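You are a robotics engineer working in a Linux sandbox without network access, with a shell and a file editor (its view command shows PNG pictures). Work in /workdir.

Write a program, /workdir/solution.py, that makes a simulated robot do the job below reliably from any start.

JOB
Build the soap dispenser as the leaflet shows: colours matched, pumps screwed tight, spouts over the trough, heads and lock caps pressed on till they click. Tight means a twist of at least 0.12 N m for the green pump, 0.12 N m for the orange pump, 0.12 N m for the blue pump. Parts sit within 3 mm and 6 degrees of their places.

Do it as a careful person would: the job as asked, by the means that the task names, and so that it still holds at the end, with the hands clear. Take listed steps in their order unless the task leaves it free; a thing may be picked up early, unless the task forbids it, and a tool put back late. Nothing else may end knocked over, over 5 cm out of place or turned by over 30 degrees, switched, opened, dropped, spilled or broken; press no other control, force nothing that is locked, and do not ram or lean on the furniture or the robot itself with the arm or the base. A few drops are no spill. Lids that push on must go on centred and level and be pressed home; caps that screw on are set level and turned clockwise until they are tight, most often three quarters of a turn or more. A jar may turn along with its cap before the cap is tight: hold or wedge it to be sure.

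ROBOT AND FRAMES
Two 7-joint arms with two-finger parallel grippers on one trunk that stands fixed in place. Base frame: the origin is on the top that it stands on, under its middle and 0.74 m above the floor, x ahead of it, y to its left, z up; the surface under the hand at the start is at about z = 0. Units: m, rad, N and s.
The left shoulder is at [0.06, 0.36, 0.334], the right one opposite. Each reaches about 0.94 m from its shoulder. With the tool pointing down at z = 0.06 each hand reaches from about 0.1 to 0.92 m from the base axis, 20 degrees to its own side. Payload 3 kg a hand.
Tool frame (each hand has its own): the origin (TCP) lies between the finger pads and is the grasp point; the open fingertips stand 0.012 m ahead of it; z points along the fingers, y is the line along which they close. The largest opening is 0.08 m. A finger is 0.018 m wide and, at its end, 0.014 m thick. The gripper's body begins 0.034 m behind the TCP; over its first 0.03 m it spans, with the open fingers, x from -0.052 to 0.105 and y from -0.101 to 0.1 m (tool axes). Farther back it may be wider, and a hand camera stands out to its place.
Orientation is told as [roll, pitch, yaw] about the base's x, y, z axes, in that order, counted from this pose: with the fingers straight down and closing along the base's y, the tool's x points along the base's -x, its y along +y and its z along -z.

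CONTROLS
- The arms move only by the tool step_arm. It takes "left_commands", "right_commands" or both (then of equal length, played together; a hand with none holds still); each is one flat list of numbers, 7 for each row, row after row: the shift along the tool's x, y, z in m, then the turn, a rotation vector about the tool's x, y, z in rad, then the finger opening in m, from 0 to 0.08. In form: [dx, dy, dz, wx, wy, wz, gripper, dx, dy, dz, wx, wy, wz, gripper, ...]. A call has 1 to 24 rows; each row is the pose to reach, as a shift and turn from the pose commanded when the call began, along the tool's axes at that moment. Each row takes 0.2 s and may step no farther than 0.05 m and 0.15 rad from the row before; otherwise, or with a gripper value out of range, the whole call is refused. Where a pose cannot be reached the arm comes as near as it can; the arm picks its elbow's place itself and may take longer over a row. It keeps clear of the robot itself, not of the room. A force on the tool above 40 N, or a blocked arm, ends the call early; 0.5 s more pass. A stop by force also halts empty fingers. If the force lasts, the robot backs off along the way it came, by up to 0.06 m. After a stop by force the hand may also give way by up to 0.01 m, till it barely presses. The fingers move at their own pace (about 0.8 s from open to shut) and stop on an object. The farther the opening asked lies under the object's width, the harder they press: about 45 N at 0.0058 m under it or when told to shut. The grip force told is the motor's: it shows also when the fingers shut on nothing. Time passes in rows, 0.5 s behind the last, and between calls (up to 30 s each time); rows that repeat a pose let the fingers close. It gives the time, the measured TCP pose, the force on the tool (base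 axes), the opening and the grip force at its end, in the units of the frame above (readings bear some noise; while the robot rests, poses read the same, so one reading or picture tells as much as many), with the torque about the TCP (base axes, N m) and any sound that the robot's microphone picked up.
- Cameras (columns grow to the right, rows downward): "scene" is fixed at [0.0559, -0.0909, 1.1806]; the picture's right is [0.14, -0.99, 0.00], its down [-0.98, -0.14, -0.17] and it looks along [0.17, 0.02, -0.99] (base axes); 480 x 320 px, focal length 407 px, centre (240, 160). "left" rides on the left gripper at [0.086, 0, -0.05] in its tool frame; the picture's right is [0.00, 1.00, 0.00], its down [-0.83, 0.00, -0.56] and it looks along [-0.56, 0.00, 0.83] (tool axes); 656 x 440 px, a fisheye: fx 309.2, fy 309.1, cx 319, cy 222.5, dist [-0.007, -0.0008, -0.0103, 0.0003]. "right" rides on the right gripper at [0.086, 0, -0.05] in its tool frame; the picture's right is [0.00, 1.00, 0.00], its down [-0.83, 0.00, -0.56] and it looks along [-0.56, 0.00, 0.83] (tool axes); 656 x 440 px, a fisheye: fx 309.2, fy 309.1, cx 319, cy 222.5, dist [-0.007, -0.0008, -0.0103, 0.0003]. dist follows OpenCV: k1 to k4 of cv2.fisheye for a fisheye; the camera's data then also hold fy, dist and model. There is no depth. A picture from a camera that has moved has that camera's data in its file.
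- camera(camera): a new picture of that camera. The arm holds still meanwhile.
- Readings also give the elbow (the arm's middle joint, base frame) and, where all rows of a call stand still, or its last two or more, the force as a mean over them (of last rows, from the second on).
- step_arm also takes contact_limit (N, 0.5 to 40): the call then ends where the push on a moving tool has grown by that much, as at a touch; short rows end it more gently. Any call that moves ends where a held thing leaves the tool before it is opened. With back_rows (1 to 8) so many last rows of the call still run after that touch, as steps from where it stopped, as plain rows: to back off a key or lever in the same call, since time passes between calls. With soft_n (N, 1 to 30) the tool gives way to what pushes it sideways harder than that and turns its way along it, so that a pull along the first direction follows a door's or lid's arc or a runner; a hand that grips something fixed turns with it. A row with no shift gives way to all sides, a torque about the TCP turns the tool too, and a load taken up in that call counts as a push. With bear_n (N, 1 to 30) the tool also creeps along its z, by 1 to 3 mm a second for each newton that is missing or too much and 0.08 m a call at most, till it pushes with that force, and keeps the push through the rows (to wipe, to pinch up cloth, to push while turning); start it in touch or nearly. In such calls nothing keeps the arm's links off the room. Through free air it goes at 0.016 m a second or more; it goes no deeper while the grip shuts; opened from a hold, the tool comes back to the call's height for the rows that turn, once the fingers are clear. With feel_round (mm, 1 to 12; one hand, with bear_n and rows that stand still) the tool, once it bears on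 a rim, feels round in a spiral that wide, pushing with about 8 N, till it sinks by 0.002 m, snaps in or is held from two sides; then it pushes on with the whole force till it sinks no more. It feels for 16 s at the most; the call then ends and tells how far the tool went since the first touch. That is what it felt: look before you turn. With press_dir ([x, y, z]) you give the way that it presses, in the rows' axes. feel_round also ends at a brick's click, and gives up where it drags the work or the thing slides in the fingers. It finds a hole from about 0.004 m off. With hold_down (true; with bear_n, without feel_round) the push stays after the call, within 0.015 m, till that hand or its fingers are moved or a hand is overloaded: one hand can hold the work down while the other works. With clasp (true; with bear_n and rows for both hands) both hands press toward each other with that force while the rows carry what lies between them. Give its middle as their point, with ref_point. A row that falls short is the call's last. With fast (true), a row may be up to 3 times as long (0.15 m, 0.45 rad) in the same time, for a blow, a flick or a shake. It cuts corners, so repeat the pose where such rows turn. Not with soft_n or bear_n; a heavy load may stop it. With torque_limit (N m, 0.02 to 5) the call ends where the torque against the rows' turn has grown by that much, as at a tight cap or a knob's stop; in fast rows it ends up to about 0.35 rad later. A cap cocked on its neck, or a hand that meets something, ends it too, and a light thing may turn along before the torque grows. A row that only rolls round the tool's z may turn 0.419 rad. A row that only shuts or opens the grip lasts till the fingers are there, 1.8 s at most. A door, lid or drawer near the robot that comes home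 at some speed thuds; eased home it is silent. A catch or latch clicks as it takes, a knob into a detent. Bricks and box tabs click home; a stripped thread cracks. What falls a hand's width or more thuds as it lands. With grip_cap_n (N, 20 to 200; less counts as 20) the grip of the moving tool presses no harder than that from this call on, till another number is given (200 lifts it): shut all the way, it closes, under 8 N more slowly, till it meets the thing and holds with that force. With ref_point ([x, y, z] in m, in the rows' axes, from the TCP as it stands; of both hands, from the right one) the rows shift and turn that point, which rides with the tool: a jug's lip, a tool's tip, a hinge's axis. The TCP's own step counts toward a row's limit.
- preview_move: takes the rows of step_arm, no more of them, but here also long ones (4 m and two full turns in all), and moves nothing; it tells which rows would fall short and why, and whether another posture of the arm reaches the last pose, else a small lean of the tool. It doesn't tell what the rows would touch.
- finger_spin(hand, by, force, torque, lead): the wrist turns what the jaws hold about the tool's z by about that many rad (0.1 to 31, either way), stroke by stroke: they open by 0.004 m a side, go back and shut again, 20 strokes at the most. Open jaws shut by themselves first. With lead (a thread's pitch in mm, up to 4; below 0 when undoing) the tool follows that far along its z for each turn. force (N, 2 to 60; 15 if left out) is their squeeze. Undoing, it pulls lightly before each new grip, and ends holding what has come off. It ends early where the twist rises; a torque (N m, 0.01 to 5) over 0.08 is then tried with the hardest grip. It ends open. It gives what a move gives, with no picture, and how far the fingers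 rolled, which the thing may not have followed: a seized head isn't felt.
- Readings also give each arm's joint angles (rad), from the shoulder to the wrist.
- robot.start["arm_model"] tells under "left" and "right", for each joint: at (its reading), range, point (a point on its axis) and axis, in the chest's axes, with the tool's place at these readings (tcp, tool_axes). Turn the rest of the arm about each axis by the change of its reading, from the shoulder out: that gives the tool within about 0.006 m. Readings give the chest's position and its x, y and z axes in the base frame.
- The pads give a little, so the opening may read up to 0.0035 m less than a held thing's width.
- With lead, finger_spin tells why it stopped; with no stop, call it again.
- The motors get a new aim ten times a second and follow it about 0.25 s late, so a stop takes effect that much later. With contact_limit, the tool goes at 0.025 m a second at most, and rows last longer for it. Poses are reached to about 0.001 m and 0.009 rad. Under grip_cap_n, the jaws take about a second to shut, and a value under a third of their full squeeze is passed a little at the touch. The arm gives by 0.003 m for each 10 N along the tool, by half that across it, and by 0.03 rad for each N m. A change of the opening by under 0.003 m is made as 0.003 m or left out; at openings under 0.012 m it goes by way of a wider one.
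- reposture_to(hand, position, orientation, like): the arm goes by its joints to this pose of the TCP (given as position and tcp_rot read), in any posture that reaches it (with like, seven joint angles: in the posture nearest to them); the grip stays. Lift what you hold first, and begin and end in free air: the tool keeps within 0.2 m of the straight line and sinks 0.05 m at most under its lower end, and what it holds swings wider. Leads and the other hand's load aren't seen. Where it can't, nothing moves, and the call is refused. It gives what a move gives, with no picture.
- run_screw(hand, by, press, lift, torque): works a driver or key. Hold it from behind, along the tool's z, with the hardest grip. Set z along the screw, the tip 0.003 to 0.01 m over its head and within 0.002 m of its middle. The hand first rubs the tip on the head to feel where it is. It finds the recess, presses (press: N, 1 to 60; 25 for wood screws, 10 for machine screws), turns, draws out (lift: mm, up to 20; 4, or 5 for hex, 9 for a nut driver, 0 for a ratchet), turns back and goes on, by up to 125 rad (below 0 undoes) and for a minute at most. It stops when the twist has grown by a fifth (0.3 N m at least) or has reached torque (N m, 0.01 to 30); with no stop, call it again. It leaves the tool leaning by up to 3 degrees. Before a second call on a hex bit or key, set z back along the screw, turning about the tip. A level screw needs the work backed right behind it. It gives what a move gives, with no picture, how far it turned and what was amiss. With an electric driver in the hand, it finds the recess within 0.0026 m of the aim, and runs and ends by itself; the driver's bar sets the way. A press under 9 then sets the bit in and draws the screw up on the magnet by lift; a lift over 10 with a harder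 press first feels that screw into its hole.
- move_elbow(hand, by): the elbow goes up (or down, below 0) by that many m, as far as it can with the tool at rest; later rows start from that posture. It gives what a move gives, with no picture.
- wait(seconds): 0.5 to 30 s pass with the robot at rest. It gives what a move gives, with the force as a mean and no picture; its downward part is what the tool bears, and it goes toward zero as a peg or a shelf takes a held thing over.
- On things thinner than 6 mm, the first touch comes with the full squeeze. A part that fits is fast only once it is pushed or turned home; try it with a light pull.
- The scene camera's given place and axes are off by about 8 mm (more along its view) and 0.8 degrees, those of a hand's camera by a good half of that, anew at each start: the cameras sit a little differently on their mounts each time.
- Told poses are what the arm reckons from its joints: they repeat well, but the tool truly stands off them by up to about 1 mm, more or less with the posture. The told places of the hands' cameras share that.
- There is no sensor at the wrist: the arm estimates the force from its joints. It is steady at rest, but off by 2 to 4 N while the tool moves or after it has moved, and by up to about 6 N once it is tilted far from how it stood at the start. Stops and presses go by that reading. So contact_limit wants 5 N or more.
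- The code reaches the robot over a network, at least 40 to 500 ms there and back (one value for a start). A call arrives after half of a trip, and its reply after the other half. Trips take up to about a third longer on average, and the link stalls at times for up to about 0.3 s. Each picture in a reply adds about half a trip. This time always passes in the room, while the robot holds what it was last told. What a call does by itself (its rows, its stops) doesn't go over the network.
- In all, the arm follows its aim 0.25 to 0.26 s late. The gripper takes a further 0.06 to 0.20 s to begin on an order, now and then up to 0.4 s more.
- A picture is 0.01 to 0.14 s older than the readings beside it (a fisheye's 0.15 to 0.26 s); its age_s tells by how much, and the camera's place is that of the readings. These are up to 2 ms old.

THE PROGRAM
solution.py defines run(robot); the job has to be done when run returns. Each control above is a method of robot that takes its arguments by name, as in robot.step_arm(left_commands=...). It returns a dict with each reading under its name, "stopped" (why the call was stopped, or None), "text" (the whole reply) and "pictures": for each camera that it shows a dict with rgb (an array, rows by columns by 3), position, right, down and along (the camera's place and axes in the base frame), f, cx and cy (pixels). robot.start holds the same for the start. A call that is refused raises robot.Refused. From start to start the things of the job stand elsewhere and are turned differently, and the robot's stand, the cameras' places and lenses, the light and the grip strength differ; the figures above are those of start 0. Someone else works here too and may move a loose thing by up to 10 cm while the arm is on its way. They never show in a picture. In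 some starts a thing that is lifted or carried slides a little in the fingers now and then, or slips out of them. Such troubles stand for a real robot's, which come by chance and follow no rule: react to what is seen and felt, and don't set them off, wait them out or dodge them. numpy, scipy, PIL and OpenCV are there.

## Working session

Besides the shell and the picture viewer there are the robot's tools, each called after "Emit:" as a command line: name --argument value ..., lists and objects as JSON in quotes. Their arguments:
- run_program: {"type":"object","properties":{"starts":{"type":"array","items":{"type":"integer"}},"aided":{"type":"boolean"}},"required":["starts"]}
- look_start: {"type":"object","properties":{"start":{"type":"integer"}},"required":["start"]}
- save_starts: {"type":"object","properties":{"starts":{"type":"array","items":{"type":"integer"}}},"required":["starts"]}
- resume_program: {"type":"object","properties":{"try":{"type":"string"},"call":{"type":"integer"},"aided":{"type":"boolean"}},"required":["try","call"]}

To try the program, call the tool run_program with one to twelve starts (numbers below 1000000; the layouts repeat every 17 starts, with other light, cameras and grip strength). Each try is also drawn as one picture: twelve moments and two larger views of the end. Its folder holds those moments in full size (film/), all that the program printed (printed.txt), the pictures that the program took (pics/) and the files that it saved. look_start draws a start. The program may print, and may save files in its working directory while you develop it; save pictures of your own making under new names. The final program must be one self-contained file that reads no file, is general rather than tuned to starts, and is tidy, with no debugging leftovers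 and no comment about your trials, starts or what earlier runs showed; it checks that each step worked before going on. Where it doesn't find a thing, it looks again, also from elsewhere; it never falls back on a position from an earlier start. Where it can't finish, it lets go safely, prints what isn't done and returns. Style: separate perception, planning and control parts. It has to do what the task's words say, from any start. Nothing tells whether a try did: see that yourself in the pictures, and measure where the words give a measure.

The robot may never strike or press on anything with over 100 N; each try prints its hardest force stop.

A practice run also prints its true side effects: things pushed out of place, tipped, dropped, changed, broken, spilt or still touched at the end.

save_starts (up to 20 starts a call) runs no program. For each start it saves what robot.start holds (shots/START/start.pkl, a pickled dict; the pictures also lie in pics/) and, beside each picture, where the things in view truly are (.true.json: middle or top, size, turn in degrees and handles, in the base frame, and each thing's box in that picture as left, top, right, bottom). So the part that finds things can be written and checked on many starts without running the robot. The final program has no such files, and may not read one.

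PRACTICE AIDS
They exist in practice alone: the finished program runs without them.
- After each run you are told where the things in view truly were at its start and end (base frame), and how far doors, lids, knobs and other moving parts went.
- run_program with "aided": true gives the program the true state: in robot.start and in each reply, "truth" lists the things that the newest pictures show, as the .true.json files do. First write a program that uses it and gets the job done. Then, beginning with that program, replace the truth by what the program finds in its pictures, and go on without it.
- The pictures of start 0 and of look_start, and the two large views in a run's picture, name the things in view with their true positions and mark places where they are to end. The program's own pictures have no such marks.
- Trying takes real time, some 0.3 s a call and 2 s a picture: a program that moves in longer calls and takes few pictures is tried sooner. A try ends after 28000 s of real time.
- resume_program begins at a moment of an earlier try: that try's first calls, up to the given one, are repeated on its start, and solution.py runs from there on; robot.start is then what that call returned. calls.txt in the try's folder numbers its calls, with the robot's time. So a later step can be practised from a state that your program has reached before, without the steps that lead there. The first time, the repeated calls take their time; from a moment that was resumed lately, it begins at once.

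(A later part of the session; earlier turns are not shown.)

```bash
cd /workdir; cat src/f_find.py
```

```text
# ======================================================================================
# Perception: finding things on the table
# ======================================================================================

LIKELY = 0.38   # support from which a thing counts as being where it was thought to be


def table_tint(views):
    """The commonest tint that the views show on the table in front of the robot."""
    points = np.stack(np.meshgrid(np.arange(0.1, 0.6, 0.004), np.arange(-0.45, 0.45, 0.004), [0.0]), -1).reshape(-1, 3)
    tints = np.vstack([view.raw_tint.at(pixels)[view.clear.at(pixels) > 0.99]
                       for view in views for pixels in [view.project(points)]])
    tint = np.median(tints, 0)
    for radius in (0.1, 0.06, 0.04, 0.03, 0.03):
        tint = tints[np.linalg.norm(tints - tint, axis=1) < radius].mean(0)
    return tint


def top_heights(kind, place, cells):
    """Height of a thing's top over each of the table's points; minus infinity beside the thing."""
    eye, local = np.r_[place[:2, 3], 50], inverse(place)
    rays = unit(np.c_[cells.reshape(-1, 2), np.zeros(cells.size // 2)] - eye)
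    depths = kind.shape.cast(apply(local, eye), rays @ local[:3, :3].T)[0]
    return (eye[2] + depths * rays[:, 2]).reshape(cells.shape[:-1])


class Survey:
    """What several views show of a part of the table, laid on level planes and seen from above."""

    CELL = 2.5 * MM
    LAYER = 3 * MM

    def __init__(self, views, low=(-0.15, -0.95), high=(0.85, 1.05)):
        self.views = views
        self.classes = [view.classes() for view in views]
        self.cells = np.stack(np.meshgrid(*(np.arange(a, b, self.CELL) for a, b in zip(low, high)), indexing="ij"), -1)
        self.layers = {}
        self.known = []
        self.seated = []

    def erase(self, boxes, tints):
        """Takes out of the views what is explained by boxes with these tints."""
        corners = boxes.grown(2 * MM).corners()
        for view, classes in zip(self.views, self.classes):
            mask = np.zeros(classes.shape[:2], np.uint8)
            for box in corners:
                if view.within(view.project(box), -60).any():
                    seams = view.project(np.linspace(box[:, None], box, 3).reshape(-1, 3))
                    cv2.fillConvexPoly(mask, cv2.convexHull(seams.round().astype(np.int32)), 1)
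            mask = cv2.dilate(mask, np.ones((3, 3))) > 0
            erased = classes[mask] * np.isin(CLASSES, tints)
            classes[mask] -= erased
            classes[mask, -1] += erased.sum(1, dtype=np.uint8)
        self.layers.clear()

    def window(self, point, reach):
        """The part of the survey that lies round a point."""
        window = copy.copy(self)
        steps = np.arange(-reach, reach, self.CELL)
        window.cells, window.layers = point[:2] + np.stack(np.meshgrid(steps, steps, indexing="ij"), -1), {}
        return window

    def know(self, things):
        for thing in things:
            self.erase(thing.hull, [thing.tint, "grey", "glare"] + ["wood"] * (thing.tint == "orange"))
            self.known.append(thing)

    def layer(self, height):
        """For each tint, the share of the views that show it at each point of the plane. Near views count more."""
        height = round(height / self.LAYER) * self.LAYER
        if height not in self.layers:
            points = np.dstack([self.cells, np.full(self.cells.shape[:2], height)]).astype(np.float32)
            shown = 0
            for view, classes in zip(self.views, self.classes):
                rays = apply(inverse(view.pose).astype(np.float32), points)
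                pixels, weight = view.pixels(rays).astype(np.float32), np.sum(rays ** 2, -1, keepdims=True) ** -1.5
                shown += weight / 255 * cv2.remap(classes, pixels, None, cv2.INTER_LINEAR)
            self.layers[height] = dict(zip(CLASSES, np.moveaxis(shown / (shown[..., :-1].sum(-1, keepdims=True) + 0.3), -1, 0)))
        return self.layers[height]

    def table(self):
        """Where the table ends: its least and its greatest x and y."""
        shown = self.layer(0)["table"] > 0.6
        xs, ys = self.cells[:, 0, 0], self.cells[0, :, 1]
        ends = []
        for places, shares, low in ((xs, shown[:, abs(ys) < 0.5].mean(1), 0), (ys, shown[(xs > 0.1) & (xs < 0.7)].mean(0), -0.4)):
            bare = places[shares < 0.08]
            ends.append((bare[bare < low].max(initial=places[0]), bare[bare > 0.45].min(initial=places[-1])))
        return np.transpose(ends)

    def matches(self, thing, rest, count=2, yaws=None):
        """The poses at which the footprint of the thing, resting so, best matches its tint; each with its score."""
        kind = thing.kind
        low, high = kind.shape.outline.at(rest).bounds()
        reach = math.hypot(*np.maximum(-low[0], high[0])[:2])
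        half = math.ceil(reach / self.CELL) + 6
        steps = self.CELL * np.arange(-3 * half, 3 * half + 1) / 3
        tops = top_heights(kind, rest, np.stack(np.meshgrid(steps, steps, indexing="ij"), -1))
        level = apply(rest, (0, 0, kind.level * MM))[2]
        inside = (tops > -MM) & (tops < level + 65 * MM)
        away = ndimage.distance_transform_edt(~inside) * self.CELL / 3
        around = (away > 2 * MM) & (away < 11 * MM) & np.isinf(tops)
        template = cv2.blur(9 * (inside / inside.sum() - around / around.sum()), (3, 3))

        layer = self.layer(level)
        evidence = np.maximum(layer[thing.tint] + 0.7 * layer["glare"] - layer["table"], 0)
        if yaws is None:
            period = 2 * math.pi / (1 if tilt_of(rest) else kind.turns)
            yaws = [0] if spins(thing, rest) else np.arange(0, period, max(3 * MM / reach, 0.03))
        best, best_yaw = np.full(evidence.shape, -1.0, np.float32), np.zeros(evidence.shape)
        for yaw in yaws:
            turn = cv2.getRotationMatrix2D((3 * half, 3 * half), math.degrees(yaw), 1)
            scores = cv2.filter2D(evidence, -1, cv2.warpAffine(template, turn, template.shape)[::3, ::3],
                                  borderType=cv2.BORDER_CONSTANT)
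            best_yaw[scores > best] = yaw
            best = np.maximum(best, scores)
        peaks = np.argwhere((best == ndimage.maximum_filter(best, 9)) & (best > 0.08))
        peaks = sorted(map(tuple, peaks), key=lambda peak: -best[peak])[:count]
        return [(float(best[peak]), planar(*self.cells[peak], 0, best_yaw[peak]) @ rest) for peak in peaks]

    def shows(self, thing, place):
        """The share of the thing's tint along its middle line, were it at the place."""
        low, high = thing.kind.shape.outline.bounds()
        points = apply(place, np.linspace((0.8 * low[0, 0], 0, 0), (0.8 * high[0, 0], 0, 0), 12))
        layer = self.layer(place[2, 3] + thing.kind.level * MM)[thing.tint]
        return ndimage.map_coordinates(layer, ((points[:, :2] - self.cells[0, 0]) / self.CELL).T, order=1).mean()

    def nearest(self, place, count=4):
        """The views that show a place best."""
        point = apply(place, [(0, 0, 0.01)])
        views = [view for view in self.views if view.within(view.project(point))[0] and not view.hidden(point, self.known)[0]]
        return sorted(views, key=lambda view: distance(view.pose, place))[:count] or self.views[:1]

    def fit(self, thing, place, shift=3):
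        return fit_resting(thing, place, self.nearest(place), shift, self.known, self.seated if thing.kind is STAND else ())

    def find(self, thing):
        """The likeliest fit of the thing anywhere in the survey, or None."""
        matches = [match for rest in thing.rests for match in self.matches(thing, rest, 5)]
        belief, best = 0.0, None
        for score, place in sorted(matches, key=lambda match: -match[0]):
            for twin in thing.kind.twins if 0.5 * math.sqrt(score) > belief else ():
                found = self.fit(thing, upright(place) @ planar(yaw=twin) @ inverse(upright(place)) @ place)
                if math.sqrt(score) * found.weight ** 2 > belief:
                    belief, best = math.sqrt(score) * found.weight ** 2, found
        return best

    def tumbled(self, thing):
        """The pose, turned any way, with the most of the thing's tint in it and the least beside it. Bred from random poses."""
        layers = [self.layer(height) for height in np.arange(0, CLUTTER + 0.03, self.LAYER)]
        volume = np.dstack([(layer[thing.tint] - layer["table"]) / (1 + layer["known"]) for layer in layers])
        origin, voxel = np.r_[self.cells[0, 0], 0], np.array([self.CELL, self.CELL, self.LAYER])
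        middle = thing.kind.shape.outline.poses[0]
        edges = apply(inverse(middle), RANDOM.permutation(thing.kind.shape.points)[:70])
        outward = np.sign(edges) * (np.abs(edges) > thing.kind.shape.outline.halves - 3 * MM)
        body = np.vstack([edges - 1.5 * MM * outward, edges + 6 * MM * outward])
        weights = np.r_[np.ones(len(edges)), -0.6 * outward.any(1)] / len(edges)
        odds = np.maximum(volume, 0.001).ravel().astype(float) ** 4
        centres = origin + voxel * np.transpose(np.unravel_index(RANDOM.choice(len(odds), 12000, p=odds / odds.sum()), volume.shape))
        turns = (Rotation.from_rotvec(RANDOM.uniform(-math.pi, math.pi, (12000, 1)) * (0, 0, 1))
                 * Rotation.from_rotvec(RANDOM.normal(size=(12000, 3)) * RANDOM.uniform(0, 1, (12000, 1)) * (1.6, 0.6, 0)))
        for step in MM * np.array([8, 6, 5, 4, 3, 2, 1.5, 1, 0.7, 0]):
            points = centres[:, None] + body @ turns.as_matrix().swapaxes(1, 2)
            fill = ndimage.map_coordinates(volume, ((points - origin) / voxel).T, order=1, mode="nearest").T @ weights
            lowest = points[:, :len(edges), 2].min(1)
            parents = np.repeat(np.argsort(np.maximum(-50 * lowest, np.minimum(5 * lowest, 0.1)) - fill)[:150], 30)
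            steps = step * RANDOM.normal(size=(len(parents), 6)) * RANDOM.uniform(0, 1, (len(parents), 1))
            centres = centres[parents] + steps[:, :3]
            turns = turns[parents] * Rotation.from_rotvec(steps[:, 3:] / levers(thing))
        return pose(centres[0], turns[0].as_rotvec()) @ inverse(middle)


def upright(place):
    return planar(*place[:3, 3], yaw_of(place))


def spins(thing, place):
    """Whether the thing looks the same however it is turned on the spot."""
    return thing.kind.turns == ROUND and abs(place[2, 2]) > 0.9


def levers(thing):
    """How far the thing reaches out from each of its three axes."""
    halves = thing.kind.shape.outline.halves[0]
    return np.maximum(np.roll(halves, 1), np.roll(halves, 2))


def turned_over(thing, place, turn):
    """The pose turned about the thing's middle."""
    middle = thing.kind.shape.outline.poses[0]
    return place @ middle @ pose(turn=turn) @ inverse(middle)


def lettering(place, views, scenery):
    """How much whiter a plate at the place is where its lettering belongs than where it would be upside down."""
    total = 0.0
    for view in views:
        face = math.copysign(2 * MM, apply(inverse(place), view.pose[:3, 3])[1])
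        rows = [apply(place, np.linspace((-0.016, face, z), (0.016, face, z), 24)) for z in (0.0107, 0.0217)]
        tints = [view.raw_tint.at(view.project(row)) - view.camera.table_tint - TINTS["grey"] for row in rows]
        shown = ~view.hidden(rows[0], scenery) & ~view.hidden(rows[1], scenery)
        total += np.sum((np.linalg.norm(tints[0], axis=1) - np.linalg.norm(tints[1], axis=1))[shown])
    return total


def socket_shade(place, views, scenery):
    """How bright the underside of a cap or a head at the place is in its middle, against the ring round it. Near views count more."""
    ring = MM * np.array([(math.cos(angle), math.sin(angle), 0) for angle in np.linspace(0, 6, 16)])
    shades, weights = [0.8], [1.0]
    for view in views:
        eye, inner, outer = apply(inverse(place), view.pose[:3, 3]), apply(place, 1.5 * ring), apply(place, 5 * ring)
        if unit(eye)[2] < -0.5 and view.within(view.project(outer)).all() and not view.hidden(outer, scenery).any():
            middle, around = (np.median(view.image.at(view.project(points)).sum(1)) for points in (inner, outer))
            shades.append(middle / around)
            weights.append(1 / (eye @ eye))
    return np.average(shades, weights=weights)


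def right_way_up(thing, place, views, scenery):
    """The pose itself, or for a part that may have fallen its twin the other way up, if the views speak for that."""
    twin = turned_over(thing, place, (0, math.pi, 0))
    if thing.kind is PLATE and tilt_of(place) > 0.2:
        return twin if lettering(place, views, scenery) < 0 else place
    if thing.handled and thing.kind in (CAP, HEAD) and abs(place[2, 2]) > 0.8:
        upward, capsized = (place, twin) if place[2, 2] > 0 else (twin, place)
        shade = socket_shade(capsized, views, scenery)
        return capsized if shade < 0.72 else upward if shade > 0.9 else place
    if thing.handled and thing.kind in (TROUGH, CAP, HEAD):
        this, other = (fit_resting(thing, guess, views, 2, scenery) for guess in (place, twin))
        if other.evidence > 1.15 * max(this.evidence, 10):
            return other.pose
    return place


def fit_resting(thing, place, views, shift, scenery, riders=()):
    """Fit of a thing that may be off by that many millimetres. Its height and tilt are known, unless it lies askew."""
    turns = np.degrees(shift * MM / levers(thing)) + 0.2
    if thing.askew:
        return fit(thing, place, views, spread(shift, shift, shift, *turns), scenery, place @ thing.kind.shape.outline.poses[0])
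    yaw = 0 if spins(thing, place) else turns.min()
    found = fit(thing, place, views, spread(shift, shift, 0.5, 0, 0, yaw), scenery, upright(place), riders)
    return replace(found, pose=raised(found.pose, place[2, 3] - found.pose[2, 3]))


def survey_of(world, views):
    """A survey of the table without the robot and the leaflet."""
    survey = Survey(views, world.table[0] + 0.025, world.table[1] - 0.025)
    survey.erase(ROBOT_FEET, ["grey", "glare"])
    survey.seated = world.seated
    if world.leaflet.pose is not None:
        survey.erase(world.leaflet.hull.grown(np.array([15, 8, 3]) * MM), CLASSES[1:])
        survey.known.append(world.leaflet)
    return survey


def fit_leaflet(world, place, views):
    for shift in (10, 4):
        place = fit(world.leaflet, place, views, spread(shift, shift, 0.5, 0.3, 0.2, shift / 6), [], upright(place)).pose
    return place


def find_leaflet(world, views):
    """The leaflet leans at the back of the table and faces the robot."""
    matches = survey_of(world, views).matches(world.leaflet, LEAFLET.rests[0], 1, np.radians(np.arange(-160, -20, 2)))
    return fit_leaflet(world, matches[0][1], views) if matches else None


def find_fallen(world, survey, part):
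    """Where a part lies that has fallen: anywhere in one of its usual ways, or askew near the place where it fell."""
    def merit(fitted):
        sunken = apply(fitted.pose, part.kind.shape.points)[:, 2].min() < -3 * MM
        return fitted.evidence * (0.7 if sunken or part.kind is BOTTLE and fitted.pose[2, 2] < -0.3 else 1)

    part.handled = True
    at_rest, axes = replace(part, askew=False), np.eye(3)[{HEAD: [1], PLATE: [0, 1]}.get(part.kind, [0])]
    tumbled = survey.window(part.pose[:3, 3], 0.12 + levers(part).max()).tumbled(part)
    plain = survey.find(at_rest)
    guesses = [turned_over(part, tumbled, quarters * math.pi / 2 * axis) for quarters in (1, 2, 3) for axis in axes]
    guesses += [tumbled, part.pose, world.goal(part)] + ([plain.pose] if plain else [])
    found = max((survey.fit(part, guess, shift) for guess in guesses for shift in (2, 5)), key=merit)
    for shift in (4, 3, 2, 1):
        found = max(found, survey.fit(part, found.pose, shift), key=merit)
    if part.kind in (BAR, PLATE) and found.pose[2, 2] < -0.3:
        found.pose = turned_over(part, found.pose, (math.pi, 0, 0))
    rest = settled(part, found.pose, 4.5 * MM)
    if rest is not found.pose:
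        found, part.askew = replace(found, pose=survey.fit(at_rest, rest, 1).pose), False
    if plain and merit(plain) > merit(found) * (0.85 if part.askew else 1):
        found, part.askew = plain, False
    return found


def stays(world, survey, thing):
    """The fit of a thing at its last known place, or for a plate in a slot of the holder; None if it has no such place."""
    if thing.kind is PLATE and world.holder.pose is not None and not thing.handled:
        slot = max((world.holder.pose @ slot for slot in HOLDER_SLOTS), key=lambda slot: survey.shows(thing, slot))
        if survey.shows(thing, slot) > 0.3:
            return Fit(slot, 1.0, 0)
    if thing.pose is None:
        return None
    riders = world.seated if thing is world.stand else []
    return fit_resting(thing, thing.pose, survey.nearest(thing.pose), 3, world.besides(thing, *riders), riders)


def find_again(world, survey, thing):
    """Where a thing is now: at its last known place, unless the views leave doubt and another place fits much better."""
    if thing.askew:
        return find_fallen(world, survey, thing)
    if thing.kind is HOLDER and thing.pose is None:
        def plates_in(strip):
            return sum(survey.shows(plate, strip @ slot) for plate in world.of_kind(PLATE) for slot in HOLDER_SLOTS)

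        strips = [place for _, place in survey.matches(thing, np.eye(4))]
        return survey.fit(thing, max(strips, key=plates_in)) if strips else None
    here = stays(world, survey, thing)
    if here and here.support > thing.kind.sure + 0.1:
        return here
    elsewhere = survey.find(thing)
    return elsewhere if elsewhere and (not here or elsewhere.support > here.support + 0.08) else here


def sits(world, part, place):
    """Whether a part at the place is in its seat, if not yet pressed or screwed home."""
    goal = raised(world.goal(part, place), part.kind.proud / 2)
    corners = part.kind.shape.outline.corners()[0]
    off = apply(place, corners) - apply(goal, corners)
    return math.hypot(*off.mean(0)[:2]) < 3 * MM and np.abs(off[:, 2]).max() < part.kind.proud / 2 + 2.8 * MM


def carrier_of(world, part):
    """The fixture on which a part rests, if any."""
    if world.stand.pose is not None and sits(world, part, part.pose):
        return world.stand
    carrier = {PLATE: world.holder, PUMP: world.rack, HEAD: world.board, BAR: world.cradle}.get(part.kind)
    if carrier and carrier.pose is not None and part.pose[2, 3] > 4 * MM:
        return carrier if carrier.kind.shape.outline.at(carrier.pose).gaps_to_points(part.pose[None, :3, 3]).min() < 5 * MM else None
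    return None


def locate(world, views):
    """Finds all that is not seated: first what has stayed in place, then the rest, big things first.

    Returns the things about which the views leave doubt.
    """
    if world.leaflet.pose is not None:
        world.leaflet.pose = fit_leaflet(world, world.leaflet.pose, views)
    survey, doubtful = survey_of(world, views), []

    def accept(thing, found):
        world.move(thing, right_way_up(thing, found.pose, survey.nearest(found.pose), survey.known))
        survey.know([thing] + survey.seated * (thing is world.stand))

    things = [thing for kind in (STAND, BAR, BOTTLE, PUMP, TROUGH, RACK, HOLDER, BOARD, PLATE, HEAD, CAP)
              for thing in world.of_kind(kind) if not thing.seated and not thing.in_hand]
    for thing in things:
        found = None if thing.pose is None or thing.askew else stays(world, survey, thing)
        if found and found.support > thing.kind.sure + 0.1:
            accept(thing, found)
    for thing in sorted((thing for thing in things if thing not in survey.known), key=lambda thing: thing.askew):
        found = find_again(world, survey, thing)
        if found is None or found.support < thing.kind.sure:
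            doubtful.append(thing)
        if found:
            accept(thing, found)
    bar = world.part(BAR)
    if bar.loose and not bar.askew and bar.pose[2, 3] > 6 * MM:
        world.cradle.pose = planar(*bar.pose[:2, 3], 0, yaw_of(bar.pose))
    for part in world.parts:
        if part.loose:
            part.on = None if part in doubtful else carrier_of(world, part)
            if part.seated:
                part.pose, part.askew = world.goal(part, part.pose), False
    return doubtful


def relocate_stand(world, views):
    """Finds the stand near its last known place. Tells whether the views leave no doubt."""
    survey = survey_of(world, views).window(world.stand.pose[:3, 3], 0.28)
    survey.know(world.besides(world.stand, world.leaflet, *world.seated))
    found = find_again(world, survey, world.stand)
    if found.support > STAND.sure + 0.1:
        world.move(world.stand, found.pose)
    return found.support > STAND.sure + 0.1


# ======================================================================================
# Perception: close looks while at work
# ======================================================================================

def believable(thing, found):
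    """Whether a fit shows the thing where it was expected. Chance gives less support to a fit with many points."""
    return found.support > min(LIKELY, thing.kind.sure - 0.05) - 0.08 * (found.count > 1000)


def confirm(world, thing, views, shift, or_hide=False):
    """Corrects the pose of a thing that may be off by some millimetres. Tells whether the views show it there."""
    riders = world.seated if thing is world.stand else []
    found = fit_resting(thing, thing.pose, views, shift, world.besides(thing, *riders), riders)
    there = believable(thing, found) and distance(found.pose, thing.pose) < 10 * MM
    if there:
        world.move(thing, found.pose)
    return there or or_hide and found.count < 60


def sighted(world, thing, views):
    """Like confirm, for a thing that was last seen from afar."""
    return confirm(world, thing, views, 3) and confirm(world, thing, views, 1)


def fit_head(head, views, scenery):
    """A head rests level, nods on its spout or leans where it fell. Gives its pose and whether it is tilted."""
    def fitted(rest, askew):
        place = planar(*head.pose[:2, 3], 0, yaw_of(head.pose)) @ rest
        for some, shift in ((views[:1], 3), (views[:1], 1), (views, 1)):
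            found = fit_resting(replace(head, askew=askew), place, some, shift, scenery)
            place = found.pose
        return found

    level = max((fitted(rest, False) for rest in HEAD.rests if rest is not NODDING), key=lambda found: found.support)
    tilted = [fitted(NODDING, True)] + ([fit_resting(head, head.pose, views, 1, scenery)] if head.askew else [])
    tilted = max(tilted, key=lambda found: found.support)
    margin = 0 if head.askew and head.handled else 0.1
    return (tilted.pose, True) if tilted.support > level.support + margin else (level.pose, False)


def fit_slotted(world, plate, views):
    """A plate stands in its slot of the holder or leans against one side of it. Gives its pose and whether it leans."""
    slot = min((world.holder.pose @ slot for slot in HOLDER_SLOTS), key=lambda slot: distance(slot, plate.pose))
    fits = [fit(plate, slot @ pose(turn=(lean, 0, 0)), views, spread(1.5, 0.7, 0.5, 2, 0.3, 1.5), world.besides(plate))
            for lean in (0, 0.25, -0.25)]
    place = max(fits, key=lambda found: found.support).pose
    return (place, True) if tilt_of(place) > 0.12 else (plate.pose, plate.askew)


def examine(world, part, views):
    """Settles how a part lies that is about to be taken. Tells whether it is still there in the last of the views."""
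    scenery = world.besides(part)
    before, now = (fit_resting(part, part.pose, [view], 1, scenery).support for view in views[-2:])
    if now < max(LIKELY / 2, 0.42 * before):
        return False
    if part.kind is HEAD and tilt_of(part.pose) < 0.6:
        part.pose, part.askew = fit_head(part, views, scenery)
    if part.on is world.holder:
        part.pose, part.askew = fit_slotted(world, part, views)
    if part.kind is not CAP:    # from close by, its top mirrors the dark hand
        part.pose = right_way_up(part, part.pose, views, scenery)
    return confirm(world, part, views, 1)


def fit_in_hand(world, part, held, view):
    """The part's pose in the tool's frame: about where it was, unless the view clearly shows that it has slid."""
    pivot = upright(view.tool @ planar(yaw=math.pi / 2)) @ planar(yaw=math.pi / 2)
    place, give, blur = view.tool @ held, spread(*part.kind.give), spread(0.5, 0.4, 0.4, 0.4, 0.6, 0.6)
    steady, slid = (fit(part, place, [view], play, world.things, pivot) for play in (blur, np.maximum(blur, give)))
    scan = EdgeScan(part, steady.pose, view, world.things, 2)
    moves = np.sum(scan.pull * (apply(slid.pose @ inverse(steady.pose), scan.points) - scan.points), 1)
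    found = slid if slid.support > steady.support + 0.11 and np.sum(np.abs(moves) > 3) > 2 else steady
    move = inverse(pivot) @ found.pose @ inverse(place) @ pivot
    move = pose(*np.split(np.r_[move[:3, 3], turn_of(move)] * (give > 0), 2))
    return replace(found, pose=inverse(view.tool) @ pivot @ move @ inverse(pivot) @ place)


def beside_stand(world, view, part):
    """The view, corrected so that it shows the stand just where it is thought to be."""
    stand, riders, view = world.stand, [rider for rider in world.seated if rider is not part], copy.copy(view)
    found = fit(stand, stand.pose, [view], spread(1.5, 1.5, 1, 0.3, 0.3, 0.6), world.besides(stand, *riders), riders=riders)
    view.tool = stand.pose @ inverse(found.pose) @ view.tool
    return view


def fit_in_seat(world, part, views):
    """The pose of a part that is in its seat or caught a little over it, or None if the views do not show it there."""
    views, proud, options = [beside_stand(world, view, part) for view in views], part.kind.proud / MM, []
    for rise in [proud / 2] if proud or part.kind is BOTTLE else [0, 2.5, 5]:
        tilts = np.degrees((0.8 + rise / 2) * MM / levers(part))
        play = spread(0.7, 0.7, 2.5 if proud else 0.5, *tilts[:2], 0.3)
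        found = fit(part, raised(part.pose, rise * MM), views, play, world.besides(part))
        options.append((found.support - 0.01 * rise, found))
    found = max(options, key=lambda option: option[0])[1]
    return found.pose if believable(part, found) else None
```

```bash
cd /workdir; cat dev/hook.py; cat lg.sh; cat t52.py; cat runs/042_start88/printed.txt | cut -c1-200 | head -60
```

```text
import pickle,time
np.set_printoptions(precision=3,suppress=True,linewidth=170)
_LOG=open('log.txt','w'); CLK=[0]
def log(*a): print(*a,file=_LOG,flush=True)
_print=print
def print(*a,**k):
    _print(*a,**k)
    if 'file' not in k: log('!!',*a)
def show(T): return '['+' '.join(f'{x:.1f}' for x in T[:3,3]*1000)+'|'+' '.join(f'{x:.1f}' for x in np.degrees(turn_of(T)))+']'
_vi=View.__init__
def _vi2(s,picture,*a): _vi(s,picture,*a); s.pic={k:picture[k] for k in('rgb','f','fy','cx','cy','dist')}; s.opening=a[1]
View.__init__=_vi2
_lk=Hand.look; NV=[0]
def _lk2(s):
    v=_lk(s); v.side=s.name; NV[0]+=1; v.n=NV[0]; w=s.world
    v.load=s.load and (w.parts.index(s.load.part),s.load.held)
    if w.stand.pose is not None: pickle.dump(dict(vdict(v),world=wdict(w)),open(f'v{v.n}.pkl','wb'))
    return v
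Hand.look=_lk2
def vdict(v): return dict(pic=v.pic,tool=v.tool,mount=v.camera.mount,tint=v.camera.table_tint,balls=v.balls,hand=v.side,opening=v.opening,load=v.load,n=v.n)
def wdict(w): return dict(table=w.table,things=[(t.pose,None if t.on is None else w.fixtures.index(t.on)) for t in w.fixtures+w.parts],in_hand=[k for k,p in enumerate(w.parts) if p.in_hand],askew=[k for k,p in enumerate(w.parts) if p.askew])
_loc=locate; NL=[0]; QUIET=[0]
def locate(w,views):
    QUIET[0]=1; before=wdict(w); d=_loc(w,views); NL[0]+=1; QUIET[0]=0
    pickle.dump(dict(views=[vdict(v) for v in views],before=before,after=wdict(w)),open(f'locate{NL[0]}.pkl','wb'))
    moved=[f'{t}{show(t.pose)}' for t,(P,_) in zip(w.fixtures+w.parts,before['things']) if P is not None and t.pose is not None and distance(P,t.pose)>0.006]
    log('locate',NL[0],len(views),'doubt',[str(t) for t in d],'moved',moved); return d
_cal=calibrate
def calibrate(t,g,V,sc):
    QUIET[0]=1; f,M=_cal(t,g,V,sc); QUIET[0]=0
    if f>0.5: log('cal',len(V),round(f,2),show(inverse(V[0].camera.mount)@M))
    return f,M
_ar=Adjustment.refine
def _ar2(s):
    r=_ar(s)
    if len(s.things)>1: log('adjust',round(r,2),*[show(inverse(M)@c.mount) for M,c in zip(s.mounts,s.cameras)])
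    return r
Adjustment.refine=_ar2
_fit=fit
def fit(thing,guess,views,play,*a,**k):
    f=_fit(thing,guess,views,play,*a,**k)
    if not QUIET[0] and NL[0]: log(f'     fit v{views[-1].n} {thing} {play[0]*1000:.1f}',show(inverse(guess)@f.pose),f'{f.support:.2f}/{f.count}')
    return f
_rd=Hand._read
def _rd2(s,r):
    CLK[0]=r.get('clock')
    try: _rd(s,r)
    finally:
        if s.stopped or r.get('heard'): log(f'     t={CLK[0]} z={s.pose[2,3]*1000:.1f} F={s.force} Tz={s.torque[2]:.2f} w={s.width}',r.get('heard') or '',s.stopped[:150])
Hand._read=_rd2
def _trace(cls,name,before,after=None):
    f=getattr(cls,name)
    def g(s,*a,**k):
        if before: log(before(s,*a,**k))
        r=f(s,*a,**k)
        if after: log(after(s,r,*a,**k))
        return r
    setattr(cls,name,g)
_trace(Builder,'take',lambda s,w:f"== t={CLK[0]} cpu={time.process_time():.0f} take {w.part} {w.hand} grip#{w.part.kind.grips.index(w.grip) if w.grip in w.part.kind.grips else -1} {w.grip.cost:.1f}+{w.take.cost:.1f}+{w.leave.cost:.1f} {'' if w.seats else 'RELAY '+show(w.leave.place)}",lambda s,r,w:f'   took {r} w={s.crew.hands[w.hand].width}')
def _rel(s,h): p=h.load.part; return show(inverse(s.world.goal(p,p.pose))@p.pose)
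_trace(Builder,'seat',lambda s,h,short:f'   touch {_rel(s,h)} short={short}',lambda s,r,h,short:f'   seated {_rel(s,h)} fast={h.load.part.fast}')
_trace(Builder,'recover',lambda s,afresh:f'== t={CLK[0]} recover {afresh}',lambda s,r,afresh:f'   recovered t={CLK[0]} cpu={time.process_time():.0f}')
_trace(Scout,'seek_stand',None,lambda s,r,h:f'   seek {r} {show(s.world.stand.pose)}{tline(s.world.stand)}')
_trace(Builder,'screw',lambda s,p:f'== t={CLK[0]} screw {p}',lambda s,r,p:f'   screwed t={CLK[0]}')
_trace(Builder,'tap_home',lambda s,p:f'== t={CLK[0]} tap {p}')
_trace(Hand,'steer',None,lambda s,r,t,P:f'   miss {((apply(s.pose,P)-apply(t,P))[:,:2]*1000).round(1).tolist()}')

# ---- truth logging (aided tries only)
KN={'dispenser stand':STAND,'square bottle':BOTTLE,'name plate':PLATE,'lock bar':BAR,'drip trough':TROUGH,'pump':PUMP,'pump head':HEAD,'lock cap':CAP}
MID={STAND:(0,0,.0535),BOTTLE:(0,0,.051),PLATE:(0,0,.016),BAR:(0,0,.003),TROUGH:(0,0,.0085),PUMP:(0,0,-.0146),HEAD:(0,-.0205,.01),CAP:(0,0,.0097)}
TRUTH=[None]; SEEN={}
def truth_of(th):
    best=None
    for t in TRUTH[0] or []:
        n=t['name']; col=n.split()[0] if n.split()[0] in COLOURS else ''
        if KN.get(n[len(col):].strip()) is th.kind and col==th.colour:
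            e=np.array(t['centre'])-apply(th.pose,MID[th.kind])
            if best is None or np.linalg.norm(e)<np.linalg.norm(best[0]): best=(e,t)
    return best
def tline(th):
    b=truth_of(th)
    if not b: return ''
    e,t=b; return f" T{(e@th.pose[:3,:3]*1000).round(1).tolist()} yaw{np.degrees(wrap(np.radians(t['yaw'])-yaw_of(th.pose),2*math.pi/th.kind.turns)) if th.kind.turns!=ROUND else 0:.1f} tilt{t['tilt']}/{np.degrees(tilt_of(th.pose)):.0f}"
class Spy:
    def __init__(s,r): s._r=r
    def __getattr__(s,k): return getattr(s._r,k)
    def camera(s,**k):
        r=s._r.camera(**k); TRUTH[0]=r.get('truth')
        for t in TRUTH[0] or []:
            old=SEEN.get(t['name']); c=np.array(t['centre']); SEEN[t['name']]=(c,t['yaw'],t['tilt'])
            held=any(p.in_hand and t['name'].startswith(p.colour) and KN.get(t['name'][len(p.colour):].strip()) is p.kind for p in W[0].parts)
            if held: SEEN[t['name']]=None
            elif old and t['name']!='lock cap' and (np.linalg.norm(c-old[0])>0.0035 or abs(t['tilt']-old[2])>4): log(f"   ** v{NV[0]+1} {t['name']} {old[0]} -> {c} yaw {old[1]}->{t['yaw']} tilt {t['tilt']}")
        return r
W=[None]
_bi=Builder.__init__
def _bi2(s,robot): _bi(s,Spy(robot)); W[0]=s.world
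Builder.__init__=_bi2
_fih=fit_in_hand
def fit_in_hand(world,part,held,view):
    f=_fih(world,part,held,view); log(f'   hand v{view.n} before{tline(replace(part,pose=view.tool@held))} after{tline(replace(part,pose=view.tool@f.pose))} d={show(inverse(held)@f.pose)}'); return f
_vd=vdict
def vdict(v): return dict(_vd(v),truth=TRUTH[0])
_cf=confirm
def confirm(world,thing,views,shift,**k):
    r=_cf(world,thing,views,shift,**k)
    if shift<=1 and thing.kind in MID: log(f'       {thing} {r}{tline(thing)}')
    return r
_pl=Hand.play
def _pl2(s,tools,**o):
    t0=s.torque[2]; r=_pl(s,tools,**o)
    if len(tools)==2 and tools[0] is tools[1]: log(f'     test Tz {t0:.2f} -> {s.torque[2]:.2f} lag {angle_between(s.pose,tools[0]):.3f} z={s.pose[2,3]*1000:.1f}')
    if 'torque_limit' in o: log(f'     stroke {r} Tz {t0:.2f} -> {s.torque[2]:.2f} Fz {s.force[2]} z={s.pose[2,3]*1000:.1f} w={s.width}')
    return r
Hand.play=_pl2
_fis=fit_in_seat
def fit_in_seat(world,part,view):
    QUIET[0]=1; r=_fis(world,part,view); QUIET[0]=0
    log(f'   inseat v{view[-1].n} {part}', None if r is None else show(inverse(part.pose)@r)+tline(replace(part,pose=r))); return r
_ff=find_fallen
def find_fallen(world,survey,part):
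    f=_ff(world,survey,part); log(f'   fallen {part} {show(f.pose)} {f.support:.2f}/{f.count} askew={part.askew}{tline(replace(part,pose=f.pose))}'); return f
def _rp(s,**k):
    try: return s._r.reposture_to(**k)
    except s._r.Refused as e:
        log('   REFUSED',k['hand'],'from',W[0].postures[k['hand']].round(3).tolist(),'to',ARMS[k['hand']].from_readings(np.array(k['like'])).round(3).tolist(),'other',W[0].postures[OTHER[k['hand']]].round(2).tolist(),e); raise
Spy.reposture_to=_rp
#!/bin/sh
# lg.sh run from-pattern count
grep -v '^     fit\|^   miss' runs/$1/log.txt | sed 's/stopped in row [0-9]* (\(left\|right\) hand): the force on the tool changed.*/TOUCH/; s/; the commanded pose.*//; s/left_\|right_//g' | grep -m${5:-1} -B${3:-0} -A${4:-20} -- "$2" | cut -c1-${W:-200}
import re,sys,glob
for f in sorted(glob.glob(f'runs/{sys.argv[1]}*/log.txt')):
    out=None
    for l in open(f):
        if ' screw ' in l and l.startswith('=='): out=[f.split('/')[1][4:],l.split()[3][:2]]
        m=re.match(r' +stroke (\w+) Tz (\S+) -> (\S+)',l)
        if m and out is not None: out.append(('' if m[1]=='True' else '!')+f'{float(m[3])*100:.0f}')
        m=re.match(r' +test Tz (\S+) -> (\S+) lag (\S+)',l)
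        if m and out is not None: out.append(f'[{float(m[2])*100:.0f}]')
        if 'screwed' in l: print(' '.join(out)); out=None
green name plate: something is in the way
orange name plate: the orange name plate is not where it should be
blue name plate: the blue name plate is not where it should be
blue name plate: the blue name plate is not where it should be
lock cap: the stand is not where it was
lock cap: the stand is not where it was
lock cap: the stand is not where it was
lock cap: the stand is not where it was
lock cap: the stand is not where it was
lock cap: the stand is not where it was
lock cap: the stand is not where it was
the dispenser is built
```

```bash
cd /workdir; W=230 ./lg.sh 042_start88 "stand is not" 12 6 2
```

```text
     t=1665.0 z=114.8 F=[0.3 1.9 0.7] Tz=0.02 w=0.0178  TOUCH
   touch [-0.1 0.0 1.4|-0.2 0.1 -0.2] short=0
     t=1668.5 z=113.4 F=[-2.5  8.1 22.1] Tz=0.09 w=0.0178 snap 
   seated [-0.6 -0.1 0.0|0.0 0.5 -0.1] fast=True
== t=1675.7 cpu=373 take lock cap left grip#2 0.3+0.1+0.5 
       lock cap True T[0.9, -0.7, 0.3] yaw0.0 tilt0/0
       lock cap True T[0.8, -0.6, 0.3] yaw0.0 tilt0/0
   took True w=0.0178
   hand v194 before T[-1.4, -0.8, 0.2] yaw0.0 tilt0/0 after T[-1.4, -0.8, -0.6] yaw0.0 tilt0/0 d=[0.0 -0.0 0.8|-0.0 -0.0 0.0]
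       stand True T[-1.2, 1.2, 0.5] yaw0.3 tilt0/0
   hand v195 before T[-1.3, -1.2, -0.6] yaw0.0 tilt0/0 after T[-1.3, -1.2, -0.9] yaw0.0 tilt0/0 d=[0.0 0.0 0.2|0.0 0.0 -0.0]
       stand False T[-1.2, 1.2, 0.5] yaw0.3 tilt0/0
!! lock cap: the stand is not where it was
== t=1709.5 recover False
   seek False [279.8 -280.1 0.0|-0.0 -0.0 -93.3] T[-1.2, 1.2, 0.5] yaw0.3 tilt0/0
   hand v199 before T[-0.2, -0.2, -1.1] yaw0.0 tilt0/0 after T[-0.2, -0.2, -0.9] yaw0.0 tilt0/0 d=[-0.0 0.0 -0.2|-0.0 0.0 0.0]
   hand v200 before T[-1.3, 0.4, -0.8] yaw0.0 tilt0/0 after T[-1.3, 0.4, -0.7] yaw0.0 tilt0/0 d=[-0.0 0.0 -0.1|-0.0 0.0 0.0]
     t=1759.9 z=17.0 F=[ 2.4 -0.1 -0.4] Tz=0.07 w=0.0178  TOUCH
       lock cap True T[-1.8, 0.9, 0.3] yaw0.0 tilt0/0
locate 9 14 doubt [] moved []
   recovered t=1829.6 cpu=396
== t=1829.6 cpu=399 take lock cap left grip#4 0.6+0.2+0.2 
       lock cap True T[-1.3, 1.1, 0.3] yaw0.0 tilt0/0
       lock cap True T[-1.0, 1.0, 0.3] yaw0.0 tilt0/0
   took True w=0.0178
   hand v218 before T[-179.8, -112.2, -53.2] yaw0.0 tilt0/0 after T[-179.8, -112.2, -53.5] yaw0.0 tilt0/0 d=[-0.0 0.0 0.3|-0.0 -0.0 0.0]
       stand True T[-1.5, 0.8, 0.5] yaw0.3 tilt0/0
   hand v219 before T[-197.1, -113.5, -16.0] yaw0.0 tilt0/0 after T[-197.1, -113.5, -17.0] yaw0.0 tilt0/0 d=[-0.0 -0.0 1.0|-0.0 -0.0 0.0]
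       stand False T[-1.5, 0.8, 0.5] yaw0.3 tilt0/0
!! lock cap: the stand is not where it was
== t=1875.8 recover True
   seek False [280.1 -280.4 0.0|-0.0 -0.0 -93.3] T[-1.5, 0.8, 0.5] yaw0.3 tilt0/0
   hand v223 before T[-0.7, -0.1, -1.7] yaw0.0 tilt0/0 after T[-0.7, -0.1, -1.6] yaw0.0 tilt0/0 d=[-0.0 -0.0 -0.1|-0.0 -0.0 0.0]
   hand v224 before T[-0.4, 1.0, -1.6] yaw0.0 tilt0/0 after T[-0.4, 1.0, -1.5] yaw0.0 tilt0/0 d=[-0.0 -0.0 -0.1|-0.0 0.0 0.0]
     t=1926.0 z=18.0 F=[ 1.2  2.2 -1.5] Tz=0.10 w=0.0178  TOUCH
       lock cap True T[-1.4, 0.3, 0.3] yaw0.0 tilt0/0
```

```bash
cd /workdir; grep -n "fit v.* stand\|stand is not\|seek" runs/042_start88/log.txt | sed -n '/v19[0-9]/,$p' | head -50 | cut -c1-150; cat t126.py t124.py; cat src/e_view.py | sed -n '/^class EdgeScan/,/^class Adjustment/p'
```

```text
437:     fit v190 stand 1.0 [-0.1 -0.6 -0.0|0.0 0.0 -0.5] 0.54/654
456:     fit v194 stand 3.0 [2.0 0.8 -0.7|0.0 0.0 0.7] 0.52/517
457:     fit v194 stand 1.0 [0.0 0.0 -0.7|0.0 0.0 0.0] 0.51/517
462:     fit v195 stand 1.0 [0.3 0.2 -0.5|0.0 0.0 0.1] 0.37/358
464:!! lock cap: the stand is not where it was
466:     fit v197 stand 3.0 [-0.5 0.0 -1.3|0.0 0.0 -0.0] 0.51/3991
467:     fit v197 stand 3.0 [-0.4 0.1 -1.4|0.0 0.0 0.3] 0.51/3991
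468:     fit v197 stand 3.0 [-0.3 -6.3 0.9|0.0 0.0 0.6] 0.24/4722
469:     fit v198 stand 3.0 [3.0 -10.6 1.0|0.0 0.0 2.3] 0.22/4598
470:     fit v198 stand 3.0 [0.2 5.3 0.8|0.0 0.0 3.0] 0.28/4057
471:     fit v198 stand 3.0 [8.8 -1.0 -1.2|0.0 0.0 0.3] 0.33/4016
472:     fit v198 stand 3.0 [-2.2 -5.4 0.9|0.0 0.0 0.4] 0.25/4755
473:     fit v198 stand 3.0 [8.0 0.4 -1.3|0.0 0.0 0.3] 0.30/3925
474:     fit v198 stand 3.0 [-1.7 -6.8 0.9|0.0 0.0 0.4] 0.22/4680
475:     fit v198 stand 3.0 [8.8 -4.5 0.6|0.0 0.0 1.1] 0.22/4089
476:     fit v198 stand 3.0 [-7.4 -1.4 -1.0|0.0 0.0 0.6] 0.24/3426
477:   seek False [279.8 -280.1 0.0|-0.0 -0.0 -93.3] T[-1.2, 1.2, 0.5] yaw0.3 tilt0/0
503:     fit v218 stand 3.0 [1.5 -0.1 -0.0|0.0 0.0 0.2] 0.40/395
504:     fit v218 stand 1.0 [0.2 -0.0 -0.2|0.0 0.0 -0.1] 0.40/397
509:     fit v219 stand 1.0 [0.5 0.4 0.2|0.0 0.0 -0.4] 0.34/320
511:!! lock cap: the stand is not where it was
513:     fit v220 stand 3.0 [-0.8 -0.6 -1.4|0.0 0.0 0.1] 0.50/4036
514:     fit v220 stand 3.0 [-0.8 -0.6 -1.4|0.0 0.0 0.4] 0.50/4036
515:     fit v220 stand 3.0 [0.9 0.6 -1.2|0.0 0.0 0.2] 0.25/4693
516:     fit v220 stand 3.0 [4.8 -0.4 -1.3|0.0 0.0 0.1] 0.26/3728
517:     fit v220 stand 3.0 [-11.7 -1.3 -1.7|0.0 0.0 -0.7] 0.23/4565
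518:     fit v220 stand 3.0 [-3.2 -6.2 -1.0|0.0 0.0 3.3] 0.22/4603
519:     fit v220 stand 3.0 [-1.2 9.4 -0.4|0.0 0.0 2.3] 0.24/3906
520:     fit v220 stand 3.0 [-1.0 -3.2 0.4|0.0 0.0 2.5] 0.22/4620
521:     fit v220 stand 3.0 [1.5 -8.6 -0.8|0.0 0.0 3.4] 0.22/4087
522:     fit v222 stand 3.0 [7.6 -4.1 1.3|0.0 0.0 -5.9] 0.21/4505
523:     fit v222 stand 3.0 [-7.2 3.7 -1.2|0.0 0.0 -4.1] 0.25/4051
524:   seek False [280.1 -280.4 0.0|-0.0 -0.0 -93.3] T[-1.5, 0.8, 0.5] yaw0.3 tilt0/0
551:     fit v244 stand 3.0 [1.0 -0.3 -0.4|0.0 0.0 0.2] 0.53/524
552:     fit v244 stand 1.0 [-0.0 -0.0 -0.4|0.0 0.0 0.0] 0.53/524
557:     fit v245 stand 1.0 [0.6 -0.1 -0.4|0.0 0.0 0.2] 0.34/355
559:!! lock cap: the stand is not where it was
561:     fit v248 stand 3.0 [-0.5 -0.0 -1.2|0.0 0.0 -0.0] 0.47/4002
562:     fit v248 stand 3.0 [-0.5 -0.0 -1.2|0.0 0.0 0.3] 0.47/4001
563:     fit v248 stand 3.0 [-0.4 -6.2 0.8|0.0 0.0 0.4] 0.25/4733
564:     fit v246 stand 3.0 [-12.7 0.8 0.3|0.0 0.0 0.5] 0.22/4625
565:     fit v246 stand 3.0 [6.5 1.5 -0.7|0.0 0.0 2.5] 0.28/4034
566:     fit v247 stand 3.0 [6.3 -1.0 -1.6|0.0 0.0 0.4] 0.29/3853
567:     fit v247 stand 3.0 [9.2 -5.1 0.7|0.0 0.0 0.3] 0.24/4675
568:     fit v248 stand 3.0 [7.1 6.3 0.2|0.0 0.0 1.3] 0.22/4987
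569:     fit v248 stand 3.0 [-6.5 9.4 0.2|0.0 0.0 0.5] 0.27/3856
570:     fit v248 stand 3.0 [-10.6 6.9 0.0|0.0 0.0 0.8] 0.27/4013
571:     fit v248 stand 3.0 [5.7 -2.1 -0.2|0.0 0.0 -3.7] 0.21/4387
572:   seek False [279.9 -280.0 0.0|-0.0 -0.0 -93.2] T[-1.0, 1.0, 0.5] yaw0.2 tilt0/0
598:     fit v268 stand 3.0 [1.5 0.0 -0.1|0.0 0.0 -0.0] 0.44/397
from lib import *
run='runs/'+sys.argv[1]; ims=[]; k=int(sys.argv[2]); half=int(sys.argv[3])
for n in sys.argv[4:]:
    v,w=lv(run,int(n)); p=w.parts[k]
    if v.load and v.load[0]==k: p.pose=v.tool@v.load[1]
    c=apply(p.pose,p.kind.shape.outline.poses[0][:3,3])
    ims.append(crop(v,c,half,400,f'{n}',[(EdgeScan(p,p.pose,v,w.besides(p),3).points,(0,255,255))]))
sheet(ims,min(4,len(ims)))
from lib import *
run='runs/'+sys.argv[1]; ims=[]
for n in sys.argv[2:]:
    v,w=lv(run,int(n)); ims.append(cv2.resize(bright(v),None,fx=0.8,fy=0.8)); cv2.putText(ims[-1],f'{n} {show(v.tool)}',(3,14),0,0.45,(0,255,255))
    print(n,[(t['centre'],t['yaw'],t['tilt']) for t in v.truth or [] if t['name']=='blue name plate'])
sheet(ims,3)
class EdgeScan:
    """The picture's contrast across each visible edge point of a thing, over a range of pixels to both sides."""

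    STEP = 0.5
    FAINT = 1.5

    def __init__(self, thing, place, view, scenery, reach):
        self.view = view
        shape, pixel = thing.kind.shape, 1 / view.focal[0]
        to_camera = inverse(view.pose) @ place
        eye = inverse(to_camera)[:3, 3]
        points, tangents = shape.edges(eye)
        depth, rays = np.linalg.norm(points - eye, axis=1), unit(points - eye)
        across = np.cross(rays, tangents)
        shown = (np.linalg.norm(across, axis=1) > 0.25) & view.within(view.pixels(apply(to_camera, points)))
        across = unit(across)
        depths, upward, coloured = np.swapaxes([shape.cast(eye, rays + side * pixel * across) for side in (1, -1)], 0, 1)
        outline = np.isinf(depths).any(0)
        beyond = np.minimum(depths, 9) - depth
        slant = 2 * MM + 0.012 * np.sqrt(depth)
        shown &= (beyond.min(0) > -slant) & (np.abs(beyond).min(0) < slant)
        shown &= (upward[0] != upward[1]) | (coloured[0] != coloured[1]) | (np.abs(beyond[0] - beyond[1]) > slant)
        for side in (-1, 1):
            beside = points[shown] + side * 2 * pixel * (across * depth[:, None])[shown]
            shown[shown] = ~view.hidden(apply(place, beside), scenery, thing.in_hand)
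        brighter = np.where(upward[0] != upward[1], upward[0] - upward[1], np.sign(beyond[1] - beyond[0]) * upward[0])
        brighter = (brighter * thing.kind.matte * ~outline * coloured.all(0))[shown, None]

        self.points = apply(place, points[shown])
        self.pull = (across / (depth * pixel)[:, None])[shown] @ place[:3, :3].T
        steps = np.arange(-math.ceil(reach) - 3, math.ceil(reach) + 3.1, self.STEP)
        self.offsets = steps[4:-4]
        rays, across = (vectors[shown] @ to_camera[:3, :3].T for vectors in (rays, across))
        lines = rays[:, None] + pixel * steps[:, None] * across[:, None]
        along = pixel * np.cross(across, rays)[:, None]
        profile = np.mean([view.image.at(view.pixels(lines + shift * along)) for shift in (-1.5, 0, 1.5)], 0)
        slope = profile[:, 5:-3] - profile[:, 3:-5]
        self.contrast = np.where(brighter != 0, np.maximum(0, slope.sum(2) * brighter / math.sqrt(3)),
                                 np.linalg.norm(slope, axis=2))
        self.trust = np.ones_like(self.contrast)
        if thing.colour:
            alike = view.likeness(view.pixels(lines), thing.colour)
            for seen, wanted in zip((alike[:, 8:], alike[:, :-8]), coloured[:, shown, None]):
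                self.trust *= np.where(wanted, 0.05 + 0.95 * seen, 1 - 0.8 * seen)

    def jacobian(self, pivot):
        """Pixels that each edge point moves across its edge for a small shift and turn in the pivot's frame."""
        points, pull = apply(inverse(pivot), self.points), self.pull @ pivot[:3, :3]
        return np.c_[pull, np.cross(points, pull)]

    def score(self, moves, blur):
        """Contrast under the edges for each column of moves."""
        soft = self.trust * np.sqrt(np.maximum(self.contrast - self.FAINT, 0))
        soft = ndimage.gaussian_filter1d(soft, blur / self.STEP, axis=1)
        index = np.clip(np.round((moves - self.offsets[0]) / self.STEP).astype(int), 0, len(self.offsets) - 1)
        return np.take_along_axis(soft, index, 1).sum(0)

    def peaks(self, expected, window):
        """Offset of the likeliest edge near the expected one at each point, and its weight."""
        before, here, after = self.contrast[:, :-2], self.contrast[:, 1:-1], self.contrast[:, 2:]
        nearness = np.exp(-0.5 * ((self.offsets[1:-1] - expected[:, None]) / window) ** 2)
        merit = (here >= after) & (here > before) & (here > self.FAINT)
        merit = merit * np.minimum(here, 15 + 0.2 * here) * nearness * self.trust[:, 1:-1]
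        best, each = merit.argmax(1), np.arange(len(merit))
        a, b, c = before[each, best], here[each, best], after[each, best]
        offset = self.offsets[1 + best] + 0.5 * self.STEP * (a - c) / np.minimum(a - 2 * b + c, -1e-6)
        return offset, np.minimum(b / 8, 1) * self.trust[each, 1 + best] * (merit[each, best] > 0)


@dataclass
class Fit:
    pose: np.ndarray
    support: float   # share of the visible edge points that lie on an edge of the pictures
    count: int       # number of visible edge points

    @property
    def weight(self):
        """The support, less where it rests on few points."""
        return self.support * self.count / (self.count + 70)

    @property
    def evidence(self):
        """How many more points agree than would by chance; for comparing ways of lying that show different edges."""
        return self.count * (self.support - 0.3)


def settle(scans, jacobian, move, drift, window):
    """Robust least squares for the move (in units of its spread) that lays the edges on those of the pictures."""
    cuts = np.cumsum([len(scan.points) for scan in scans])[:-1]
    found = [scan.peaks(expected, window) for scan, expected in zip(scans, np.split(jacobian @ move, cuts))]
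    offsets, strength = (np.concatenate(column) for column in zip(*found))
    for _ in range(6):
        weights = strength / (1 + ((offsets - jacobian @ move) / (0.15 + 0.25 * window)) ** 2)
        weighted = jacobian.T * weights
        move = np.linalg.solve(weighted @ jacobian + np.eye(len(move)), weighted @ offsets - drift)
    return move, (strength > 0.15) & (np.abs(offsets - jacobian @ move) < 0.9)


def search(scans, jacobians, reach):
    """The move (in units of its spread) with the most contrast under the edges: at random, then axis by axis."""
    def best_of(moves, blur):
        scores = sum(scan.score(jacobian @ moves, max(0.7, blur)) for scan, jacobian in zip(scans, jacobians))
        return moves[:, np.argmax(scores - 0.15 * np.sum(moves ** 2, 0))]

    trials = np.c_[np.zeros(6), np.random.default_rng(0).normal(size=(6, 1200))]
    move = best_of(trials, reach / 15)
    move = best_of(move[:, None] + 0.3 * trials, reach / 40)
    for axis in (0, 1, 2, 3, 4, 5) * 2:
        moves = np.tile(move[:, None], 122)
        moves[axis, 1:] = np.linspace(-3, 3, 121)
        move = best_of(moves, 0.7)
    return move


def support_of(agreed, pulls):
    """The share of edge points that agree, where those that fix the thing lengthwise count as much as those across."""
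    weights = unit(pulls)[:, :2] ** 2
    shares = (agreed @ weights + 3 * agreed.mean()) / (weights.sum(0) + 3)
    return float(np.sqrt(shares.prod()))


def scan_group(thing, place, riders, views, scenery, reach):
    """Edge scans of a thing at the place and of the things that ride on it."""
    group = [replace(thing, pose=place)] + [replace(rider, pose=place @ inverse(thing.pose) @ rider.pose) for rider in riders]
    return [EdgeScan(member, member.pose, view, [other for other in [*scenery, *group] if other is not member], reach)
            for member in group for view in views]


def fit(thing, guess, views, play, scenery=(), pivot=None, riders=()):
    """Pose of a thing near the guess that best explains the views. The play is told in the pivot's frame."""
    pivot = guess if pivot is None else pivot
    drift, place = np.zeros(6), guess
    for stage, window in enumerate((2.0, 1.6, 1.1)):
        scans = scan_group(thing, place, riders, views, scenery, 4)
        jacobians = [scan.jacobian(pivot) * play for scan in scans]
        jacobian, move = np.vstack(jacobians), np.zeros(6)
        if len(jacobian) < 12:
            return Fit(guess, 0.0, 0)
        reach = min(60, 2.8 * np.linalg.norm(jacobian, axis=1).max())
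        if stage == 0 and reach > 4:
            scans = scan_group(thing, place, riders, views, scenery, reach)
            move = search(scans, jacobians, reach)
        move, agreed = settle(scans, jacobian, move, drift, window)
        drift += move
        place = pivot @ pose(*np.split(drift * play, 2)) @ inverse(pivot) @ guess
    return Fit(place, support_of(agreed, np.vstack([scan.pull for scan in scans]) @ pivot[:3, :3]), len(agreed))


def centred(camera, views):
    """The camera's mount, moved sideways so that its views show the two open fingers as each other's mirror image."""
    ys = MM * np.linspace(-65, 65, 1301)
    points = np.stack(np.meshgrid(4 * MM, ys, MM * np.arange(-5, 8)), -1)[:, 0]
    shades = np.median([view.image.at(view.project(apply(view.tool, points))) for view in views if view.camera is camera], 0)
    slopes = ndimage.gaussian_filter1d(np.log(shades.sum(2)), 4, axis=0, order=1) * (np.abs(ys) > 22 * MM)[:, None]
    mismatch = sum(np.convolve(row, row, "same") for row in slopes.T)
    return planar(y=-ys[np.argmin(mismatch + 9 * (np.abs(ys) > 26 * MM))] / 2) @ camera.mount


class Adjustment:
```

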